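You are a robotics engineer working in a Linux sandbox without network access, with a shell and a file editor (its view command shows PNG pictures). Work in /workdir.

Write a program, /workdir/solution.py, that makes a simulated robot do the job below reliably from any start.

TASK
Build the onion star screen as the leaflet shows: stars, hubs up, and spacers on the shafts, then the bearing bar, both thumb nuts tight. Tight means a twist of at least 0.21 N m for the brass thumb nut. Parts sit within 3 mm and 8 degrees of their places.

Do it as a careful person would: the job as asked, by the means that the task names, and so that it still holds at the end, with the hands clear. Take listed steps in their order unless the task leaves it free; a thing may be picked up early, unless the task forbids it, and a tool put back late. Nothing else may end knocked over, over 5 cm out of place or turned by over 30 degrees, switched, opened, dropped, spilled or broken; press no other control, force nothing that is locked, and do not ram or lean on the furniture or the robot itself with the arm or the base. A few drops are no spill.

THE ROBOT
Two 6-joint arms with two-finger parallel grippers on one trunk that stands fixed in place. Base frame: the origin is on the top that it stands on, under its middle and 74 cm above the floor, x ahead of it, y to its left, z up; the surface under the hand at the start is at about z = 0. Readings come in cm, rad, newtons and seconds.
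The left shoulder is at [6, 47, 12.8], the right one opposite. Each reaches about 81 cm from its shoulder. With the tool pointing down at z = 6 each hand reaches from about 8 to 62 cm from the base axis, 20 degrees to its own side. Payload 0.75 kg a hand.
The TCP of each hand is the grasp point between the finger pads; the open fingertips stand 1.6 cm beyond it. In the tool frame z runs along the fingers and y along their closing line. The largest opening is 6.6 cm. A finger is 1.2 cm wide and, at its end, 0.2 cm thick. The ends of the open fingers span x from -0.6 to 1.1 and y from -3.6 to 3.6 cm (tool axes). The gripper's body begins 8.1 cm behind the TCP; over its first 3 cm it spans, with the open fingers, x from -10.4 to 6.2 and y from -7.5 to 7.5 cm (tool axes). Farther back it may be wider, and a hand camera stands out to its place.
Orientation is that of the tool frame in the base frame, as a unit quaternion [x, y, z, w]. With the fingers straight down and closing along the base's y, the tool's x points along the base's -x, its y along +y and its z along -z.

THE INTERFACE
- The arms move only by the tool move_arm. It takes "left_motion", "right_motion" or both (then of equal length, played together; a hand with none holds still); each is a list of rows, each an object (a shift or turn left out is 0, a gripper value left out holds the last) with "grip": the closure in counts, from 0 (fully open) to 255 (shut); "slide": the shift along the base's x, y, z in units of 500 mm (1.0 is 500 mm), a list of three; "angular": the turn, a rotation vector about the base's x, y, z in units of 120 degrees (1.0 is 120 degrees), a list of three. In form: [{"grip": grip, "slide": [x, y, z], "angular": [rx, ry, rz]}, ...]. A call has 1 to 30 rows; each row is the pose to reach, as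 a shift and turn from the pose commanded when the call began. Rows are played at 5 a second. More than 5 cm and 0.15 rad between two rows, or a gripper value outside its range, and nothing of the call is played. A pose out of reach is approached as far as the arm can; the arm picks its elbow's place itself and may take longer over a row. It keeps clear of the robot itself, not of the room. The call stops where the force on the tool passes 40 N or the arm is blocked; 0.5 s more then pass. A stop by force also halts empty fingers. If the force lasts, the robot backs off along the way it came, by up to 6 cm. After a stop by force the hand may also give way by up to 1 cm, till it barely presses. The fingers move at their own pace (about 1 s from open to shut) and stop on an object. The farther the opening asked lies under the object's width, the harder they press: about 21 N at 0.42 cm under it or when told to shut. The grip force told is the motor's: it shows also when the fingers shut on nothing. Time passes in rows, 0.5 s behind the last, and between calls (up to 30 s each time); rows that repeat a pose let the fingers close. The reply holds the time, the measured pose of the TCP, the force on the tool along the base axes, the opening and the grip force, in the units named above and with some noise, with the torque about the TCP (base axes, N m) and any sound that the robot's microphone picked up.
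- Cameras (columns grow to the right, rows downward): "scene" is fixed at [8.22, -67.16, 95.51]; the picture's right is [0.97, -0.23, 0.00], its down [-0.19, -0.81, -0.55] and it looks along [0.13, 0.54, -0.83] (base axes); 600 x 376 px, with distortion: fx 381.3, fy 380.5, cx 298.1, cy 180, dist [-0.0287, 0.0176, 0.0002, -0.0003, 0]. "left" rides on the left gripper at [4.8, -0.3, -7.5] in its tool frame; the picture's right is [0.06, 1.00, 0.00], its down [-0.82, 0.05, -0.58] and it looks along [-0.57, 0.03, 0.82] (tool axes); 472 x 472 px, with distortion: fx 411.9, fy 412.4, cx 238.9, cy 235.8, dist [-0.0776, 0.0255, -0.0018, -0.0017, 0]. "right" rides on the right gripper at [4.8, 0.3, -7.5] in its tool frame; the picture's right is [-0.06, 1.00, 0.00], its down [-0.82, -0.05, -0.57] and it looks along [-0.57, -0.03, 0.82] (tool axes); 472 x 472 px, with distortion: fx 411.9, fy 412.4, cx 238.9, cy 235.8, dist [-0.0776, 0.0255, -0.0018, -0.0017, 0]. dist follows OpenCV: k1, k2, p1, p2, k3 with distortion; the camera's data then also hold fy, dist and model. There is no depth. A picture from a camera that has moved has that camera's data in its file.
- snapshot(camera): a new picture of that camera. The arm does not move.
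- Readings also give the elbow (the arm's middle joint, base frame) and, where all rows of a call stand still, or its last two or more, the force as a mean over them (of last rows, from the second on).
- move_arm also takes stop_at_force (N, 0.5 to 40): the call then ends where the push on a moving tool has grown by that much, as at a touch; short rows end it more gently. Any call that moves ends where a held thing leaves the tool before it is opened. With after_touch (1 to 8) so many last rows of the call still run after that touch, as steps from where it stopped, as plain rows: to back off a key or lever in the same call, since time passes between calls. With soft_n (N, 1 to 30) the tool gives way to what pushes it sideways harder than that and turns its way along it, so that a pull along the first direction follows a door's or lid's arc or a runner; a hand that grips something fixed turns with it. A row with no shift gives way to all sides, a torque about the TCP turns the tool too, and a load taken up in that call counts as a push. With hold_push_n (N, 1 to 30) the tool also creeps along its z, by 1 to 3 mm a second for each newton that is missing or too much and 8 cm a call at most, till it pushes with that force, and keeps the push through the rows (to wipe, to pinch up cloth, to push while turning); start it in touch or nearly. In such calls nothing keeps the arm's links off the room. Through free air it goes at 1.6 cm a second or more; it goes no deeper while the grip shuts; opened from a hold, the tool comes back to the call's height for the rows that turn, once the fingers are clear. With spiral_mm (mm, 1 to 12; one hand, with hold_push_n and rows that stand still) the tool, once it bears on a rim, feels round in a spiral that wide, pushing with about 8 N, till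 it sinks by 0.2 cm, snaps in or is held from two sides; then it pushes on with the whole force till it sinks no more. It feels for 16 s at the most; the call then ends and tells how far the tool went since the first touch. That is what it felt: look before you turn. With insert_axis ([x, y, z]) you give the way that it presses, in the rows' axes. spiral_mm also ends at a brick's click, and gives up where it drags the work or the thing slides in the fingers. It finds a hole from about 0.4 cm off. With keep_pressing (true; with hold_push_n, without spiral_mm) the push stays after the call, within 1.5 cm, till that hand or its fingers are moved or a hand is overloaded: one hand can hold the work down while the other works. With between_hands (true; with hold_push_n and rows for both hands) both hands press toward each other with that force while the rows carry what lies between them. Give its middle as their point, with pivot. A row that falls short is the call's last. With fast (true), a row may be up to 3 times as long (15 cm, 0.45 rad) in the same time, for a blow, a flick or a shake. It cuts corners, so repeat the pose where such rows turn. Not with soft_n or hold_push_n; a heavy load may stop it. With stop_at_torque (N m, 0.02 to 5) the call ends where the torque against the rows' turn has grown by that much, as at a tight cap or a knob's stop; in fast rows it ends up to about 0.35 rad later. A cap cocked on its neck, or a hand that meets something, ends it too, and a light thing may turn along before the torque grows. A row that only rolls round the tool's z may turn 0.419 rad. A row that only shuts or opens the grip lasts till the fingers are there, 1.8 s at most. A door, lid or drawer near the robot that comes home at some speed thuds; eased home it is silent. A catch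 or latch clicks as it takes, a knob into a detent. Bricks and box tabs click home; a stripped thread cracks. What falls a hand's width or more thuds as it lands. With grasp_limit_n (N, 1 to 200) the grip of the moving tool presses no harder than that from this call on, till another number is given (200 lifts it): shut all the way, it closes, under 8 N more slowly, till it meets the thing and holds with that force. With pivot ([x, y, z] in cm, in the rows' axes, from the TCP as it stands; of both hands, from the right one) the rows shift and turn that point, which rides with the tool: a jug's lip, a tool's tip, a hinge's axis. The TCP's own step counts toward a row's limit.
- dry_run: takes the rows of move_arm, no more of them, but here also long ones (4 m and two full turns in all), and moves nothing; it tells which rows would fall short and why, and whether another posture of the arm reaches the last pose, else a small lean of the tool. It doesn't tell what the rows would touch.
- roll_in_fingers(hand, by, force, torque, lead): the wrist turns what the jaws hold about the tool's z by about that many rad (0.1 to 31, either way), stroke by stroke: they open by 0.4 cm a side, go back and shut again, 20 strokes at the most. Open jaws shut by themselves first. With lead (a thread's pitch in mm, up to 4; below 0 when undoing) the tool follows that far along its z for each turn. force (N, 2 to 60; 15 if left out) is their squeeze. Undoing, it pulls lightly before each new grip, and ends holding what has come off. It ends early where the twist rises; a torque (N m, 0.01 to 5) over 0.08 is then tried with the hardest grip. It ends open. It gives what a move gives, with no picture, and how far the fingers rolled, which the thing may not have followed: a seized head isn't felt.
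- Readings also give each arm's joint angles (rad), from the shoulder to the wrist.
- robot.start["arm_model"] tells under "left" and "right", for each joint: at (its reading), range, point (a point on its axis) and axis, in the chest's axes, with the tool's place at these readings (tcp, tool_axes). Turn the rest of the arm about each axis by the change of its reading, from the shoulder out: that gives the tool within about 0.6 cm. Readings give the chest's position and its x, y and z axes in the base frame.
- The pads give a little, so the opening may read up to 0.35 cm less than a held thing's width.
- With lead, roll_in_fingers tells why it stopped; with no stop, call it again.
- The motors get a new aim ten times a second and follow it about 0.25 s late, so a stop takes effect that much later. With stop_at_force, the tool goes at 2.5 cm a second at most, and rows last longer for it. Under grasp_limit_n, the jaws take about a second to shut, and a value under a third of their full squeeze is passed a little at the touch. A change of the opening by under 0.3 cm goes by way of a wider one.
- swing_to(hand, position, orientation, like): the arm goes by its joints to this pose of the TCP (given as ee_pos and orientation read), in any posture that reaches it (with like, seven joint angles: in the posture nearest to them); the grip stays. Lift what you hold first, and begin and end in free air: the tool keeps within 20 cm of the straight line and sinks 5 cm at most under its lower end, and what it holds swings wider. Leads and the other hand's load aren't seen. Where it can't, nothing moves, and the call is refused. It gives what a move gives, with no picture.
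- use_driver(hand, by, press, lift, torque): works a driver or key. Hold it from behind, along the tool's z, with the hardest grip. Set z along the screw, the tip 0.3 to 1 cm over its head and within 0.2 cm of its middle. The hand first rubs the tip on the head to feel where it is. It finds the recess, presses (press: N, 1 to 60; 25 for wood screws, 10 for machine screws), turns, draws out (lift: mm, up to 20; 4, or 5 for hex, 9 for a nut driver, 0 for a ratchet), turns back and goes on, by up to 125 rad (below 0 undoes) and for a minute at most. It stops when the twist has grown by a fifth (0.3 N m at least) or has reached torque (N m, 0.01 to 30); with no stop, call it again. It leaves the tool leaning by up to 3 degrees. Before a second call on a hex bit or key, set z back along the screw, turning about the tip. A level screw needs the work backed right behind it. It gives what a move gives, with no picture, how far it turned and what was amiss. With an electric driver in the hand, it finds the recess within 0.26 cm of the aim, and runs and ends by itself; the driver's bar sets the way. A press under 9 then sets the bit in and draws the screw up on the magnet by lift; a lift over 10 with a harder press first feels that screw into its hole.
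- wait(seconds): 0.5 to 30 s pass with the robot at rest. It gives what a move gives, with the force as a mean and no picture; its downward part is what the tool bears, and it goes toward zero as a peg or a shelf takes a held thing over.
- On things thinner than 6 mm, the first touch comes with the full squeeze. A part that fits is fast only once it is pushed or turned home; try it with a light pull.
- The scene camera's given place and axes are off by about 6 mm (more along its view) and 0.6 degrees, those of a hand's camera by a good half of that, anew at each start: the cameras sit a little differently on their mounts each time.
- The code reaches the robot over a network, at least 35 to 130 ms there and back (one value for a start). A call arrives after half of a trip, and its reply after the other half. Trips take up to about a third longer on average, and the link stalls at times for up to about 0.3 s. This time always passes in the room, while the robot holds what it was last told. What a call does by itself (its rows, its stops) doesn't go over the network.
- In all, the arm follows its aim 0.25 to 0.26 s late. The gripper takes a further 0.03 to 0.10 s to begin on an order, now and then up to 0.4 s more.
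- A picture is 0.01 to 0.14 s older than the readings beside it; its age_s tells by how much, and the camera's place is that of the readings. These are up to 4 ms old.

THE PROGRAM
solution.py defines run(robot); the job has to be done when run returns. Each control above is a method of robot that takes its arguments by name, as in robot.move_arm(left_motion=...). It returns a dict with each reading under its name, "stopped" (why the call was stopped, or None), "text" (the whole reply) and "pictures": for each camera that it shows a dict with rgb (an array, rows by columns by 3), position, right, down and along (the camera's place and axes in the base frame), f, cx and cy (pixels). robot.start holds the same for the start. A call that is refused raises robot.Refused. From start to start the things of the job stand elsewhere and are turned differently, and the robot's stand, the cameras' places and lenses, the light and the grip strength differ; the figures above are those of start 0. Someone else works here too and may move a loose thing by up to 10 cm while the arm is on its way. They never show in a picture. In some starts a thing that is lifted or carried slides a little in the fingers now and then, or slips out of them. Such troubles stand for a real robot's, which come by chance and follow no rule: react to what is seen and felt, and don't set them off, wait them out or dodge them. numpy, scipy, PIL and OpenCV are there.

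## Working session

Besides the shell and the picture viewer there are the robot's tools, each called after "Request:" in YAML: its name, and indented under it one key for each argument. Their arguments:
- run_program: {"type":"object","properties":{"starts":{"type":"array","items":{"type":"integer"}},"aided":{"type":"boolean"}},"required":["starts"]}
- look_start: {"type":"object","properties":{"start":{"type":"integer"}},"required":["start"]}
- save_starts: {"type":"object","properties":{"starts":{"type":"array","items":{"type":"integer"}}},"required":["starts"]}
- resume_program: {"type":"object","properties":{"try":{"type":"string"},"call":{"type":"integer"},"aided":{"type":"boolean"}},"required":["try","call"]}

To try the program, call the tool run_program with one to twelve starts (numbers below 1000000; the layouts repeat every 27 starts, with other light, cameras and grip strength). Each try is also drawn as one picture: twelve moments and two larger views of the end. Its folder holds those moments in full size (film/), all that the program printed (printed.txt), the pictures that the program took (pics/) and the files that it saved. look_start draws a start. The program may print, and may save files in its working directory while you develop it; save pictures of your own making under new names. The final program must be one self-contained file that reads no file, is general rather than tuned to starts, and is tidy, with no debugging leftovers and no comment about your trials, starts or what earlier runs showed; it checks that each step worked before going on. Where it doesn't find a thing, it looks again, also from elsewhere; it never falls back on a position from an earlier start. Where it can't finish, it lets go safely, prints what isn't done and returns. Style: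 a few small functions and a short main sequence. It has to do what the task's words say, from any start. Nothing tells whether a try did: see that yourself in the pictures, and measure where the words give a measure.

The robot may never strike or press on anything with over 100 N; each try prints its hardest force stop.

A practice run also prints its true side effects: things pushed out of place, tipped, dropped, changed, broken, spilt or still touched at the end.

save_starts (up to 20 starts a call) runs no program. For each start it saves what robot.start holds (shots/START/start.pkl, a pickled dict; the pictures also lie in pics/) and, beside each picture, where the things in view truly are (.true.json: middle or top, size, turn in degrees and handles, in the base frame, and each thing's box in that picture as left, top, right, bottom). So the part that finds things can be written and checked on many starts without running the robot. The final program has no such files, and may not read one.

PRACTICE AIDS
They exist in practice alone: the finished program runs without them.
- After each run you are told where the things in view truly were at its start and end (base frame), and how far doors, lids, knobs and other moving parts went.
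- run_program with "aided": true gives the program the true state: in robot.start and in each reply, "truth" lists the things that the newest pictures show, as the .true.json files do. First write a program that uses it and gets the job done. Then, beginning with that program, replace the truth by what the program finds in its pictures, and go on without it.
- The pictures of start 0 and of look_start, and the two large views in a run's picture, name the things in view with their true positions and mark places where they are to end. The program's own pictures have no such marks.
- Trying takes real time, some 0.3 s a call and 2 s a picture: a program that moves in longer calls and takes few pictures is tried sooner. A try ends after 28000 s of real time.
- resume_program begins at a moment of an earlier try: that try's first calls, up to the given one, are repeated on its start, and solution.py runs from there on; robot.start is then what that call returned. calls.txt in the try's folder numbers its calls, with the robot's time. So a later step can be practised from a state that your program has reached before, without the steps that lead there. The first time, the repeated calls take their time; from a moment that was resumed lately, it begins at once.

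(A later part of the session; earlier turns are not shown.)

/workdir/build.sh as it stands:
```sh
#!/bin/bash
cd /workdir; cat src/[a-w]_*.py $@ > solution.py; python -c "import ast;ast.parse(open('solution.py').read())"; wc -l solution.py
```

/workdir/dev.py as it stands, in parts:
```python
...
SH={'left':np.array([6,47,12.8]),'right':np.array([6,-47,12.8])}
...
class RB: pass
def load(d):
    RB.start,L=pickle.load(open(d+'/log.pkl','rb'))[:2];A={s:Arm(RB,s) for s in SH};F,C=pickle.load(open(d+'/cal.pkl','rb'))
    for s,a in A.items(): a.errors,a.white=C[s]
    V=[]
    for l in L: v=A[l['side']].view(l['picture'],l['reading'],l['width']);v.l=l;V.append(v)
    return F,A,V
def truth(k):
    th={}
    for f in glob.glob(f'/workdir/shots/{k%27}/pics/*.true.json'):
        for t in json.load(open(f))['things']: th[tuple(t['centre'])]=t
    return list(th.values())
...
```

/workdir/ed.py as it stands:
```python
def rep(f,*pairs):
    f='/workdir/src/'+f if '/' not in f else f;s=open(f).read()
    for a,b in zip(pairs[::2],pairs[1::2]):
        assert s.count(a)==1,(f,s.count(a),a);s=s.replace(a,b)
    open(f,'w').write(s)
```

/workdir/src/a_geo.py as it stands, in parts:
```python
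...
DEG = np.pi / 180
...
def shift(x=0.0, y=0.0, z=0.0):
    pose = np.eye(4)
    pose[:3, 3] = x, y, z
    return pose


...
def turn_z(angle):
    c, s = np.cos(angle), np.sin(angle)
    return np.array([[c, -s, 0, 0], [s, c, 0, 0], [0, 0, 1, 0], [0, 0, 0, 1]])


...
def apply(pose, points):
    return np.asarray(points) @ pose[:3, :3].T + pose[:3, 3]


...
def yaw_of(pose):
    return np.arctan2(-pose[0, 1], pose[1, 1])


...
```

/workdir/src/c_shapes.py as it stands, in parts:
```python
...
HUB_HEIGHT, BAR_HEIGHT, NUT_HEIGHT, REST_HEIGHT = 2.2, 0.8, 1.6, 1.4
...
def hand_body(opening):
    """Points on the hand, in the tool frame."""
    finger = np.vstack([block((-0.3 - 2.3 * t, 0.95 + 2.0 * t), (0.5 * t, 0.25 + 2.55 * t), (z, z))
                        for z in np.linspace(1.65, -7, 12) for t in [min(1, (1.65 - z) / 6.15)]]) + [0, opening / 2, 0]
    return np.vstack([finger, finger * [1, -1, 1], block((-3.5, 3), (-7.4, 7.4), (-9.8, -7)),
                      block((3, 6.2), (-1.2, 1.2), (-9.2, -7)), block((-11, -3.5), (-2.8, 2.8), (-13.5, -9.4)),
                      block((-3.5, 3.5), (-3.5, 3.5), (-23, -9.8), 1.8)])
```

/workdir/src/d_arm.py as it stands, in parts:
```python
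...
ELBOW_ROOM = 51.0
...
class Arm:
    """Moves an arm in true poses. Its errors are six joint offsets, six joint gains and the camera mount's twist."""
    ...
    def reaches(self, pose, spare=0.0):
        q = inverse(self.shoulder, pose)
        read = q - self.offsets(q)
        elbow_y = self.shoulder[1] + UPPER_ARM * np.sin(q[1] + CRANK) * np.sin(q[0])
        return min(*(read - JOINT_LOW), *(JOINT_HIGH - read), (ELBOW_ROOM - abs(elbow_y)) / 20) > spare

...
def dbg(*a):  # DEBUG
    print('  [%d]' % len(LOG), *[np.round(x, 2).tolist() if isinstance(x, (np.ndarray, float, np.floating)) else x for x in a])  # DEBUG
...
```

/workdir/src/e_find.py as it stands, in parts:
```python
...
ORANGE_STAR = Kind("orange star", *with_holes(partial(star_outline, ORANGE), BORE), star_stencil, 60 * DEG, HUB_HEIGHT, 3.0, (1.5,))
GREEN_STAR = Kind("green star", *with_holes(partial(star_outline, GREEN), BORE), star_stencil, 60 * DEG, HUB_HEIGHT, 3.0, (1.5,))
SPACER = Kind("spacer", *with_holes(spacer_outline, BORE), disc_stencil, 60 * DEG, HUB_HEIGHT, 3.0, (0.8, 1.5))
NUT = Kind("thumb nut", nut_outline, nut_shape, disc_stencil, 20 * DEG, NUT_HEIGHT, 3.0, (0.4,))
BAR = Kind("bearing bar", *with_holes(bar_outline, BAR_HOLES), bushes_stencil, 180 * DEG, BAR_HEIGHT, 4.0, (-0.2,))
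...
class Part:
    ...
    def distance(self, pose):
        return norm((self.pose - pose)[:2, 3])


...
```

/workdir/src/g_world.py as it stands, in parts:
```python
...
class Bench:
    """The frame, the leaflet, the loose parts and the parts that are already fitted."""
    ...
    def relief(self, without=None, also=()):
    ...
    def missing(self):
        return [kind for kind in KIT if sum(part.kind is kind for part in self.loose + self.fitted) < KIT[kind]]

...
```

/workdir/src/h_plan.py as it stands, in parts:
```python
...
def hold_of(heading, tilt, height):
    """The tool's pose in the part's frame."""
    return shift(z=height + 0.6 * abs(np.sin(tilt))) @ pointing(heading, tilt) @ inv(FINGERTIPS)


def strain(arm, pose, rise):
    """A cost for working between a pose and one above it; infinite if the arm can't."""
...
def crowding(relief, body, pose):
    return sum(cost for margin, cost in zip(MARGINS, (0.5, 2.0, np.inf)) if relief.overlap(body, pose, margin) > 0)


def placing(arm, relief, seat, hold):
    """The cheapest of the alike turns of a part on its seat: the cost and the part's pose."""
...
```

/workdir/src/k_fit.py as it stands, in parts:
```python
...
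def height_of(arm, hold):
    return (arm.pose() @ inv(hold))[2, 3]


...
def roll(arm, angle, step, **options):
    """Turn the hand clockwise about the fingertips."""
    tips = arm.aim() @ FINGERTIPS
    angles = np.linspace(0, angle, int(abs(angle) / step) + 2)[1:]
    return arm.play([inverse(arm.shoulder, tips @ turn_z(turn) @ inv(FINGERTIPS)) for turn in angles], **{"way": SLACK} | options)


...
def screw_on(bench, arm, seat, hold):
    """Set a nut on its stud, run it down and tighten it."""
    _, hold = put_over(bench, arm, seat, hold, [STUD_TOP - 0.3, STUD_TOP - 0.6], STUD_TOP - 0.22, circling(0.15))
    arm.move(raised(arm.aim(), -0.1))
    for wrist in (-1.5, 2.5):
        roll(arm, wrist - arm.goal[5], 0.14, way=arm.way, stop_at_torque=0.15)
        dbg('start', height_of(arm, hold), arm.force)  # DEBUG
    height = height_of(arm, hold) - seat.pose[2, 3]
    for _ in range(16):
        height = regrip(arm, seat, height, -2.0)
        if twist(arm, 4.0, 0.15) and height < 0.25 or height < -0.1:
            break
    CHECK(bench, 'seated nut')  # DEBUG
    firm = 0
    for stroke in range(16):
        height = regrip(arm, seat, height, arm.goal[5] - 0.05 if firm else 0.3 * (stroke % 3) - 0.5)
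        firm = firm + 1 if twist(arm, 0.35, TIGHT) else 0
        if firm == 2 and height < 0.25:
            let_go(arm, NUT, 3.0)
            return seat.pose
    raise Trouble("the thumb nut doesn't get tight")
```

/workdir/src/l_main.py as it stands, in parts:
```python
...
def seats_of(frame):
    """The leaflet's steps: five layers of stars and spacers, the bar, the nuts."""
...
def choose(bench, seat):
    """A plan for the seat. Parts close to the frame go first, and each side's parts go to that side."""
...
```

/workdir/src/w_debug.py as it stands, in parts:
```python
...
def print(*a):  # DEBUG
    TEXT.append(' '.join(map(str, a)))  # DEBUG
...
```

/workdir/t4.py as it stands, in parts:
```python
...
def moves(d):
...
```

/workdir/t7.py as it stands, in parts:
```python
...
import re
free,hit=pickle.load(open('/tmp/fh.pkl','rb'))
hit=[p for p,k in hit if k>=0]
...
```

```bash
cd /workdir && export OMP_NUM_THREADS=1 && python - <<'EOF'
from t4 import *
for d in ('24_4','21_24'):
  M=moves(d)
  for a,m in zip(M,M[1:]):
    r=m['reply']
    if m['tag'][0]=='roll' and (r['stopped'] or m['rows']<8): print(d,r['time'],m['tag'][1],'rows',m['rows'],'dq5 %.3f'%(m['joints'][5]-a['joints'][5]),'M before',a['reply']['moment'],'after',r['moment'],'w',a['reply']['width'],r['width'],r['grasp_force'],(r['stopped'] or '')[:18])
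EOF
cat src/x_nut4.py; head -c 2500 runs/019_start0/printed.txt
```

```text
24_4 919.7 screw_on rows 12 dq5 -0.066 M before [-0.3, 0.14, 0.0] after [0.02, 0.04, 0.03] w 2.7 2.7 32.8 stopped in row 3 (
24_4 1065.6 twist rows 29 dq5 3.980 M before [0.05, 0.04, 0.01] after [-0.17, 0.29, -0.16] w 2.7 2.7 32.7 stopped in row 29 
24_4 1069.1 regrip rows 7 dq5 -2.484 M before [-0.14, 0.12, -0.02] after [0.24, -0.05, 0.01] w 4.59 4.59 0.1 
24_4 1073.9 twist rows 6 dq5 0.238 M before [-0.18, 0.25, 0.01] after [-0.29, 0.14, -0.24] w 2.82 2.7 33.0 stopped in row 6 (
24_4 1076.2 regrip rows 1 dq5 -0.048 M before [-0.14, 0.16, 0.01] after [0.1, 0.07, -0.04] w 4.59 4.59 0.1 
24_4 1086.7 twist rows 6 dq5 0.083 M before [0.41, -0.21, -0.08] after [-0.24, 0.15, -0.29] w 2.7 2.7 33.9 stopped in row 4 (
24_4 1156.9 screw_on rows 11 dq5 -0.365 M before [0.27, 0.17, 0.04] after [-0.2, -0.12, 0.03] w 2.88 2.7 32.8 stopped in row 4 (
24_4 1296.0 twist rows 29 dq5 3.518 M before [-0.07, 0.09, 0.0] after [-0.02, 0.18, -0.22] w 2.7 2.7 33.2 stopped in row 26 
24_4 1299.2 regrip rows 6 dq5 -2.033 M before [-0.17, -0.05, 0.03] after [-0.23, -0.08, 0.04] w 4.59 4.59 0.1 
24_4 1305.2 twist rows 6 dq5 0.090 M before [-0.08, 0.17, 0.0] after [-0.32, 0.0, -0.19] w 2.88 2.88 32.9 stopped in row 3 (
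24_4 1307.5 regrip rows 1 dq5 -0.047 M before [-0.22, -0.08, -0.02] after [-0.19, -0.06, 0.01] w 4.59 4.59 0.1 
24_4 1311.8 twist rows 6 dq5 0.053 M before [0.16, 0.1, 0.01] after [-0.26, -0.11, -0.16] w 2.88 2.88 32.4 stopped in row 3 (
21_24 999.2 twist rows 29 dq5 0.598 M before [-0.14, 0.05, -0.02] after [0.01, -0.2, -0.19] w 2.7 2.7 32.9 stopped in row 5 (
21_24 1001.9 regrip rows 3 dq5 0.888 M before [0.14, -0.16, -0.03] after [0.23, -0.16, -0.07] w 4.59 4.59 0.1 
21_24 1008.3 twist rows 6 dq5 0.125 M before [-0.04, 0.09, 0.02] after [0.1, -0.2, -0.02] w 2.75 2.75 32.9 stopped in row 4 (
21_24 1010.6 regrip rows 1 dq5 -0.050 M before [0.11, -0.16, -0.02] after [0.08, -0.08, 0.0] w 4.56 4.56 0.1 
21_24 1014.9 twist rows 6 dq5 0.083 M before [0.08, 0.39, 0.13] after [0.13, -0.19, -0.15] w 2.7 2.7 33.1 stopped in row 4 (
21_24 1251.3 twist rows 29 dq5 0.302 M before [-0.27, -0.03, -0.01] after [0.08, 0.06, -0.18] w 2.7 2.7 33.2 stopped in row 3 (
21_24 1254.0 regrip rows 3 dq5 1.180 M before [-0.12, -0.14, 0.0] after [-0.14, -0.14, 0.0] w 4.59 4.59 0.0 
21_24 1259.6 twist rows 6 dq5 0.355 M before [-0.15, -0.18, 0.05] after [-0.17, -0.24, -0.07] w 2.89 2.78 32.6 
21_24 1262.2 regrip rows 1 dq5 -0.037 M before [0.2, 0.16, -0.05] after [-0.12, -0.16, 0.0] w 4.56 4.56 0.1 
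21_24 1277.7 twist rows 6 dq5 0.193 M before [0.04, -0.05, 0.01] after [-0.28, -0.19, -0.31] w 2.81 2.7 32.8 stopped in row 5 (
21_24 1280.0 regrip rows 1 dq5 -0.045 M before [0.18, 0.21, -0.04] after [-0.06, -0.01, -0.01] w 4.59 4.59 0.0 
21_24 1284.5 twist rows 6 dq5 0.111 M before [-0.29, -0.12, -0.05] after [-0.25, -0.25, -0.25] w 2.75 2.7 33.0 stopped in row 4 (
def work(robot):
    bench = RESTORE(robot)
    left, arm = bench.arms
    pose, hold = RESUME[0]['extra'].values()
    def tell(tag):
        r = arm.reply
        f = fit_part(arm.look(), NUT, pose, [.15, .15, .3, .01, .01, .3]); SHOW(NUT, f.pose)
        dbg(tag, (inv(arm.pose()) @ f.pose)[:3, 3], 'q', arm.joints()[5] / DEG, 'nut', -yaw_of(f.pose) / DEG % 20, 'ph', yaw_of(inv(f.pose) @ arm.pose()) / DEG % 20, 'M', r['right_moment'][2], arm.width, (r['stopped'] or '')[10:60])
    def roll(by, step=0.4, **options):
        here = forward(arm.shoulder, arm.goal) @ shift(0.25)
        return arm.play([inverse(arm.shoulder, here @ turn_z(a) @ shift(-0.25)) for a in np.linspace(0, by, int(abs(by) / step) + 2)[1:]], slack=True, **options)
    def regrip(h=None):
        arm.grip(4.6, slack=True)
        arm.settle(pose @ shift(z=0.3) @ pointing(H) @ shift(-0.25, 0, -1.6), 0.15)
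        arm.grip(0, slack=True); tell('shut')
    H = yaw_of(inv(pose) @ arm.pose())
    tell('start')
    for k in range(8):
        roll(16 * DEG, 0.1, stop_at_torque=0.25); tell(k)
        regrip()
    arm.note(robot.roll_in_fingers(hand='right', by=1.5, force=60, torque=0.4, lead=1.25)); tell('rif')
    print([l for l in arm.reply['text'].split('\n') if not l.startswith(('left_', 'right_', 'chest'))])
  [1] start [0.27, -0.02, 1.88] q -0.68 nut 17.01 ph 6.13 M 0.03 2.91 
  [2] 0 [0.16, -0.0, 1.9] q 14.89 nut 8.55 ph 2.29 M 0.14 2.91 
  [2] settle 1 [[-0.08, 0.01, 0.06]]
  [3] shut [0.24, -0.02, 1.91] q -1.26 nut 8.55 ph 18.29 M 0.13 2.88 
  [4] 1 [0.19, -0.01, 1.92] q 13.85 nut 16.01 ph 10.82 M 0.17 2.91 
  [4] settle 2 [[0.06, -0.13, -0.05]]
  [5] shut [0.21, -0.02, 1.82] q -0.92 nut 16.09 ph 4.94 M 0.07 2.82 
STOP right stopped in row 3 (right hand): the torque grew by the amount asked; the commanded pose is now the measured one [ 32.29 -17.7   15.62] [-1.8 -3.3  1.1]
  [6] 2 [-0.03, -0.01, 1.83] q 11.38 nut 0.6 ph 17.33 M 0.06 2.88  row 3 (right hand): the torque grew by the amount
  [6] settle 1 [[-0.0, 0.0, -0.15]]
  [7] shut [0.32, -0.03, 1.67] q -2.07 nut 0.54 ph 10.36 M 0.06 2.72 
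STOP right stopped in row 3 (right hand): the torque grew by the amount asked; the commanded pose is now the measured one [ 32.52 -17.48  15.48] [-0.7 -0.2 -0.2]
  [8] 3 [0.29, -0.02, 1.67] q 0.44 nut 3.54 ph 11.0 M -0.1 2.72  row 3 (right hand): the torque grew by the amount
  [8] settle 1 [[-0.09, -0.05, -0.17]]
  [9] shut [0.2, -0.03, 1.69] q -2.3 nut 3.54 ph 13.86 M 0.01 2.72 
STOP right stopped in row 3 (right hand): the torque grew by the amount asked; the commanded pose is now the measured one [ 32.42 -17.57  15.5 ] [-1.   1.   0.4]
  [10] 4 [0.18, -0.02, 1.69] q 1.28 nut 3.68 ph 10.51 M -0.1 2.72  row 3 (right hand): the torque grew by the amount
  [10] settle 1 [[-0.02, -0.02, -0.27]]
  [11] shut [0.34, -0.03, 1.59] q -2.11 nut 3.61 ph 13.57 M -0.03 2.72 
STOP right stopped in row 3 (right hand): the torque grew by the amount asked; the commanded pose is now the measured one [ 32.51 -17.49  15.4 ] [-1.2 -1.1  0.5]
  [12] 5 [0.28, -0.02, 1.6] q 1.23 nut 3.74 ph 10.56 M -0.11 2.72  row 3 (right hand): the torque grew by the amount
  [12] settle 1 [[0.01, -0.06, -0.22]]
  [13] shut [0.14, -0.03, 1.61] q -2.18 nut 3.7 ph 13.91 M 0.03 2.72 
STOP right stopped in row 3 (right hand): the torque grew by the amount asked; the commanded pose is now the measured one [ 32.4  -17.6   15.41] [-1.3 -1.   0.7]
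  [14] 6 [0.15, -0.02, 1.62] q 2.03 nut 3.84 ph 9.94 M -0.05 2.72  row 3 (right hand): the torque grew by the amount
  [14] settle 1 [[0.01, -0.06, -0.18]]
  [15] shut [0.25, -0.03, 1.67] q -2.19 nut 3.8 ph 13.87 M 0.01 2.72 
STOP right stopped in row 3 (right hand): the torque grew by the amount asked; the commanded pose is now the measured one [ 32.47 -17.57  15.5 ] [
```

```bash
cd /workdir && export OMP_NUM_THREADS=1 && python - <<'EOF'
from ed import rep
rep('k_fit.py',"""    for wrist in (-1.5, 2.5):
        roll(arm, wrist - arm.goal[5], 0.14, way=arm.way, stop_at_torque=0.15)
        dbg('start', height_of(arm, hold), arm.force)  # DEBUG
""","""    roll(arm, 2.5 - arm.goal[5], 0.14, way=arm.way, stop_at_torque=0.15)
    dbg('start', height_of(arm, hold), arm.force)  # DEBUG
""")
EOF
cat > t8.py <<'EOF'
from dev import *
def bench_of(k):
    RB.start=pickle.load(open('shots/0/start.pkl','rb'));arms=[Arm(RB,s) for s in SH];T=truth(k)
    g=lambda n:[t for t in T if n in t['name']]
    fr=[t for t in T if 'frame' in t['name']][0];lf=g('leaflet')[0]
    b=Bench(arms,shift(*fr['centre'][:2]),shift(lf['centre'][0]-9.8,lf['centre'][1]))
    rng=np.random.default_rng(k);st=g('cleaning star');col=list(rng.permutation(len(st)))
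    for i,t in enumerate(st): b.loose.append(Part(GREEN_STAR if col[i]<2 else ORANGE_STAR,shift(*t['centre'][:2])@turn_z(rng.uniform(0,1))))
    for n,kind in (('spacer',SPACER),('nut',NUT)):
        for t in g(n): b.loose.append(Part(kind,shift(*t['centre'][:2])@turn_z(rng.uniform(0,1))))
    t=g('bearing')[0];b.loose.append(Part(BAR,shift(*t['centre'][:2],1.4)@turn_z(([v for k,v in t.items() if 'turn' in k or 'yaw' in k][0]+90)*DEG)))
    b.rests = [b.loose[-1].pose @ shift(0, y, -REST_HEIGHT) for y in (-8.5, 8.5)]
    return b
if __name__=='__main__':
  for k in map(int,sys.argv[1:]):
    b=bench_of(k);o=[]
    if b.missing(): o.append('missing %s'%[m.name for m in b.missing()])
    for s in seats_of(b.frame):
        while 1:
            try: p=choose(b,s)
            except Trouble: o.append('NONE %s %s'%(s.kind.name,[q.pose[:2,3] for q in b.loose if q.kind is s.kind]));break
            c,pose=placing(p.arm,b.relief(p.part),p.seat,p.hold);b.loose.remove(p.part)
            if p.seat is not s and s.kind is not NUT or p.cost>5: o.append('%s%s c%.0f%s'%(s.kind.name[:3],p.part.pose[:2,3].round(),p.cost,'' if p.seat is s else ' via'))
            (b.fitted if p.seat is s else b.loose).append(Part(s.kind,pose))
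            if p.seat is s: break
    print(k,*o)
EOF
(python t8.py $(seq 0 13) > /tmp/a.txt 2>&1 & python t8.py $(seq 14 26) > /tmp/b.txt 2>&1; wait; cat /tmp/a.txt /tmp/b.txt)
```

```text
Traceback (most recent call last):
  File "/workdir/t8.py", line 16, in <module>
    b=bench_of(k);o=[]
  File "/workdir/t8.py", line 5, in bench_of
    fr=[t for t in T if 'frame' in t['name']][0];lf=g('leaflet')[0]
       ~~~~~~~~~~~~~~~~~~~~~~~~~~~~~~~~~~~~~~^^^
IndexError: list index out of range
Traceback (most recent call last):
  File "/workdir/t8.py", line 16, in <module>
    b=bench_of(k);o=[]
  File "/workdir/t8.py", line 5, in bench_of
    fr=[t for t in T if 'frame' in t['name']][0];lf=g('leaflet')[0]
       ~~~~~~~~~~~~~~~~~~~~~~~~~~~~~~~~~~~~~~^^^
IndexError: list index out of range
```

```bash
cd /workdir && export OMP_NUM_THREADS=1 && python - <<'EOF'
from dev import *
import collections
for k in range(27): print(k,dict(collections.Counter(t['name'].split()[-1] for t in truth(k))),[t['centre'][:2] for t in truth(k) if 'frame' in t['name'] or 'leaf' in t['name']])
print(truth(0)[0])
EOF
```

```text
0 {'star': 8, 'spacer': 7, 'bar': 1} []
1 {'star': 8, 'spacer': 7, 'bar': 1} []
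2 {'star': 8, 'spacer': 7, 'bar': 1} []
3 {'star': 8, 'spacer': 7, 'bar': 1} []
4 {'star': 8, 'spacer': 7, 'bar': 1} []
5 {'star': 8, 'spacer': 7, 'bar': 1} []
6 {'star': 8, 'spacer': 7, 'bar': 1} []
7 {'star': 8, 'spacer': 6, 'bar': 1, 'nut': 1} []
8 {'star': 8, 'spacer': 7, 'bar': 1} []
9 {'star': 8, 'spacer': 7, 'bar': 1} []
10 {'star': 8, 'spacer': 7, 'bar': 1} []
11 {'star': 8, 'spacer': 6, 'bar': 1, 'nut': 1} []
12 {'star': 6, 'spacer': 6, 'bar': 1, 'nut': 1, 'rest': 1} []
13 {'star': 8, 'spacer': 7, 'bar': 1} []
14 {'star': 8, 'spacer': 7, 'bar': 1} []
15 {'star': 8, 'spacer': 7, 'bar': 1} []
16 {'star': 8, 'spacer': 6, 'bar': 1, 'nut': 1} []
17 {'star': 8, 'spacer': 6, 'bar': 1, 'nut': 1} []
18 {'star': 8, 'spacer': 7, 'bar': 1} []
19 {'star': 8, 'spacer': 6, 'bar': 1, 'nut': 1} []
20 {'star': 8, 'spacer': 7, 'bar': 1} []
21 {'star': 8, 'spacer': 7, 'bar': 1} []
22 {'star': 8, 'spacer': 7, 'bar': 1} []
23 {'star': 8, 'spacer': 7, 'bar': 1} []
24 {'star': 8, 'spacer': 6, 'bar': 1, 'nut': 1} []
25 {'star': 8, 'spacer': 7, 'bar': 1} []
26 {'star': 8, 'spacer': 4, 'bar': 1, 'nut': 2, 'rest': 1} []
{'name': 'cleaning star', 'centre': [13.8, 24.6, 1.1], 'size': [7.4, 8.3, 2.2], 'yaw': 81.0, 'tilt': 0, 'foot_top_z': [0.0, 2.2]}
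```

```bash
cd /workdir && export OMP_NUM_THREADS=1 && python - <<'EOF'
from ed import rep
rep('./t8.py',"""    fr=[t for t in T if 'frame' in t['name']][0];lf=g('leaflet')[0]
    b=Bench(arms,shift(*fr['centre'][:2]),shift(lf['centre'][0]-9.8,lf['centre'][1]))
""","""    y=max((-6,4),key=lambda y:min(norm(np.maximum(abs(np.subtract(t['centre'][:2],[32.5,y]))-[4.43,13.44],0))-(4.1 if 'star' in t['name'] else 1.5) for t in T))
    b=Bench(arms,shift(32.5,y),shift(54,y))
""")
EOF
(python t8.py $(seq 0 13) > /tmp/a.txt 2>&1 & python t8.py $(seq 14 26) > /tmp/b.txt 2>&1; wait; cat /tmp/a.txt /tmp/b.txt | sed "s/NONE thumb nut \[\]//g; s/missing \[[^]]*\]//")
```

```text
0   
1   
2  ora[ 12. -34.] c7  
3  spa[40.  6.] c5  
4   
5  spa[39. -3.] c6  
6   
7  NONE spacer [array([34.4,  7.6])] NONE spacer [array([34.4,  7.6])] 
8   
9  NONE orange star [array([ 10.1, -34.1])]  
10  spa[36.  1.] c7 NONE spacer [array([36.9,  9.2])]  
11  NONE spacer [] 
12  spa[38.  1.] c7 gre[20. 42.] c6 NONE spacer [] NONE orange star [] NONE orange star [] NONE thumb nut [array([ 63. , -25.7])] NONE thumb nut [array([ 63. , -25.7])]
13   
14  ora[ 8. 32.] c7  
15   
16  NONE spacer [] 
17  NONE spacer [] 
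18   
19  NONE spacer [] 
20   
21  spa[ 36. -10.] c5  
22  NONE spacer [array([35.8,  0.2]), array([ 34.8, -15.6])] NONE spacer [array([35.8,  0.2]), array([ 34.8, -15.6])]  
23   
24  NONE spacer [array([64.8, 20.7])] NONE spacer [array([64.8, 20.7])] 
25   
26  NONE spacer [] NONE spacer [] NONE spacer []
```

```bash
cd /workdir && export OMP_NUM_THREADS=1 && python - <<'EOF'
from ed import rep
rep('./t8.py',"""    y=max((-6,4),key=lambda y:min(norm(np.maximum(abs(np.subtract(t['centre'][:2],[32.5,y]))""","""    x,y=max(itertools.product((32.5,27.5),(-6,4)),key=lambda y:min(norm(np.maximum(abs(np.subtract(t['centre'][:2],y))""","shift(32.5,y),shift(54,y)","shift(x,y),shift(x+21.5,y)")
from t8 import *
b=bench_of(9);p=[p for p in b.loose if p.distance(shift(10,-34))<1][0];r=b.relief(p);a=b.arms[1]
print([q.pose[:2,3] for q in b.loose if q.distance(p.pose)<16])
for tilt in (-20,-10,0,8,15,25,32,40):
    print(tilt,''.join('.' if strain(a,p.pose@hold_of(h*DEG-yaw_of(p.pose),tilt*DEG,1.5),4.5)==np.inf else 'x' if crowding(r,hand_body(4.2),p.pose@hold_of(h*DEG-yaw_of(p.pose),tilt*DEG,1.5))==np.inf else 'O' for h in range(0,360,10)))
free,hit=pickle.load(open('/tmp/fh.pkl','rb'))
hit=[p for p,k in hit if k>=0]
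B=hand_body(4.2)
for name,sel in (('finger',(B[:,2]>-6.9)),('rail',(B[:,2]<=-6.9)&(B[:,2]>-9.9)&(B[:,0]>-3.6)&(B[:,0]<3.1)),('cam',B[:,0]>3.6),('d405',B[:,0]<-3.6)):
    P=np.array([apply(p,B[sel]) for p in free])-[6,47,0];R=norm(P[...,:2],axis=-1)
    print(name,[(z,R[(P[...,2]>z)&(P[...,2]<z+1)].min(initial=99).round(1).item()) for z in range(0,16)])
EOF
```

```text
[array([ 10.1, -34.1])]
-20 ....................................
-10 ....................................
0 ....................................
8 ....................................
15 ....................................
25 ....................................
32 ..................xxxx........xx....
40 .............xxxxxxxx..........xxxx.
finger [(0, 99.0), (1, 12.1), (2, 12.0), (3, 11.8), (4, 11.5), (5, 11.3), (6, 11.0), (7, 10.5), (8, 9.4), (9, 6.9), (10, 6.2), (11, 5.7), (12, 5.5), (13, 5.1), (14, 4.7), (15, 4.3)]
rail [(0, 99.0), (1, 99.0), (2, 99.0), (3, 99.0), (4, 99.0), (5, 11.8), (6, 10.7), (7, 9.7), (8, 8.9), (9, 8.2), (10, 7.2), (11, 6.9), (12, 5.4), (13, 5.2), (14, 4.6), (15, 3.6)]
cam [(0, 99.0), (1, 99.0), (2, 17.1), (3, 16.8), (4, 14.9), (5, 14.3), (6, 14.0), (7, 9.9), (8, 8.9), (9, 7.9), (10, 7.8), (11, 6.4), (12, 6.3), (13, 6.2), (14, 6.1), (15, 6.1)]
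d405 [(0, 99.0), (1, 99.0), (2, 99.0), (3, 99.0), (4, 99.0), (5, 99.0), (6, 99.0), (7, 7.3), (8, 7.2), (9, 7.1), (10, 7.0), (11, 6.9), (12, 6.9), (13, 6.5), (14, 6.5), (15, 6.5)]
```

```bash
cd /workdir && python - <<'EOF'
import cv2,glob,numpy as np
ims=[cv2.imread(glob.glob(f'shots/{k}/pics/*scene.png')[0]) for k in (9,14,22,18)]
cv2.imwrite('view/a.png',np.vstack([np.hstack(ims[:2]),np.hstack(ims[2:])]))
EOF
```

```text
(no output)
```

View /workdir/view/a.png

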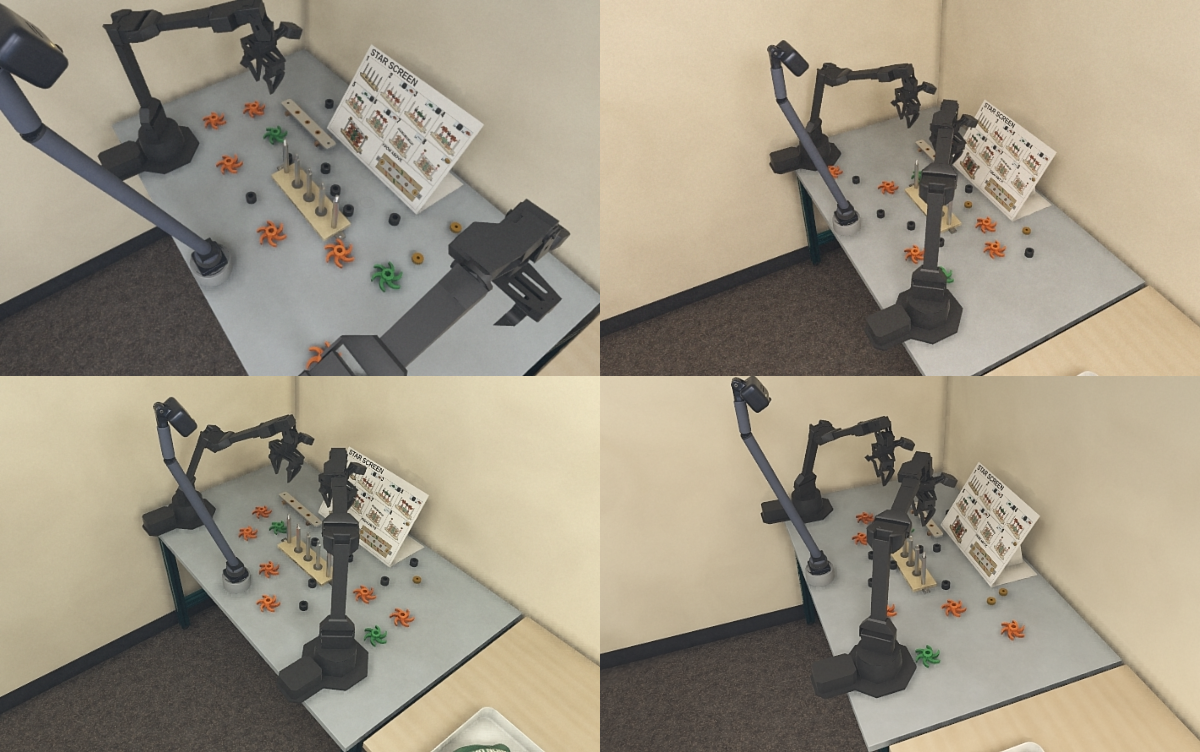

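```bash
cd /workdir && export OMP_NUM_THREADS=1 && python - <<'EOF'
from ed import rep
rep('d_arm.py',"(ELBOW_ROOM - abs(elbow_y))","(ELBOW_ROOM - elbow_y)")
from t8 import *
free,hit=pickle.load(open('/tmp/fh.pkl','rb'))
hit=[p for p,k in hit if k>=0]
B=hand_body(4.2)
def pts(L): 
    P=np.array([apply(p,B) for p in L]);ok=(norm(P[...,:2],axis=-1).min(1)>5.4);P=P[ok]-[6,47,0];return np.stack([norm(P[...,:2],axis=-1),P[...,2]],-1)
F,H=pts(free[::2]),pts(hit)
for discs in ([(11.3,8.2),(6.5,17)],[(11.3,7),(10.3,8.3),(8.5,9.7),(6,17)],[(11.6,6),(10.6,8),(9,9.6),(6,17)],[(11.6,7),(10.4,8.5),(8.5,9.7),(5.5,17)]):
    flag=lambda P: np.any([((P[...,0]<r+.4)&(P[...,1]<h)).any(1) for r,h in discs],0)
    print(discs,(~flag(H)).sum(),flag(F).sum())
b=bench_of(9);p=[p for p in b.loose if p.distance(shift(10,-34))<1][0];r=b.relief(p);a=b.arms[1]
for tilt in (-20,-10,0,8,15,25,32,40):
    print(tilt,''.join('.' if strain(a,p.pose@hold_of(h*DEG-yaw_of(p.pose),tilt*DEG,1.5),4.5)==np.inf else 'x' if crowding(r,hand_body(4.2),p.pose@hold_of(h*DEG-yaw_of(p.pose),tilt*DEG,1.5))==np.inf else 'O' for h in range(0,360,10)))
EOF
(python t8.py $(seq 0 13) > /tmp/a.txt 2>&1 & python t8.py $(seq 14 26) > /tmp/b.txt 2>&1; wait; cat /tmp/a.txt /tmp/b.txt | sed "s/NONE [a-z ]* \[\]//g; s/missing \[[^]]*\]//" | grep "[a-z]")
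```

```text
[(11.3, 8.2), (6.5, 17)] 2 122
[(11.3, 7), (10.3, 8.3), (8.5, 9.7), (6, 17)] 32 75
[(11.6, 6), (10.6, 8), (9, 9.6), (6, 17)] 32 83
[(11.6, 7), (10.4, 8.5), (8.5, 9.7), (5.5, 17)] 13 85
-20 xxxxxOOOOOxxxxxxxxxxx..........xxxxx
-10 xxxxxxOOOxxxxxxxxxxxxxxx....xxxxxxxx
0 xxxxxxxxxxxxxxxxxxxxxxxx...xxxxxxxxx
8 xxxxxxxxxxxxxxxxxxxxxxxx....xxxxxxxx
15 xxxx........xxxxxxxxxxx.....xxxxxxxx
25 xx...........xxxxxxxxx.......xxxxxxx
32 xx...........xxxxxxxxx........xxxxxx
40 xx...........xxxxxxxx..........xxxxx
3  spa[40.  6.] c5  
5  NONE spacer [array([49.5,  8.5])]  
9  ora[ 10. -34.] c7  
12  spa[38.  1.] c7 gre[20. 42.] c6    NONE thumb nut [array([ 63. , -25.7])] NONE thumb nut [array([ 63. , -25.7])]
14  ora[ 8. 32.] c7  
24  NONE spacer [array([64.8, 20.7])] NONE spacer [array([64.8, 20.7])] 
```

```bash
cd /workdir && ./build.sh
```

```text
1343 solution.py
```

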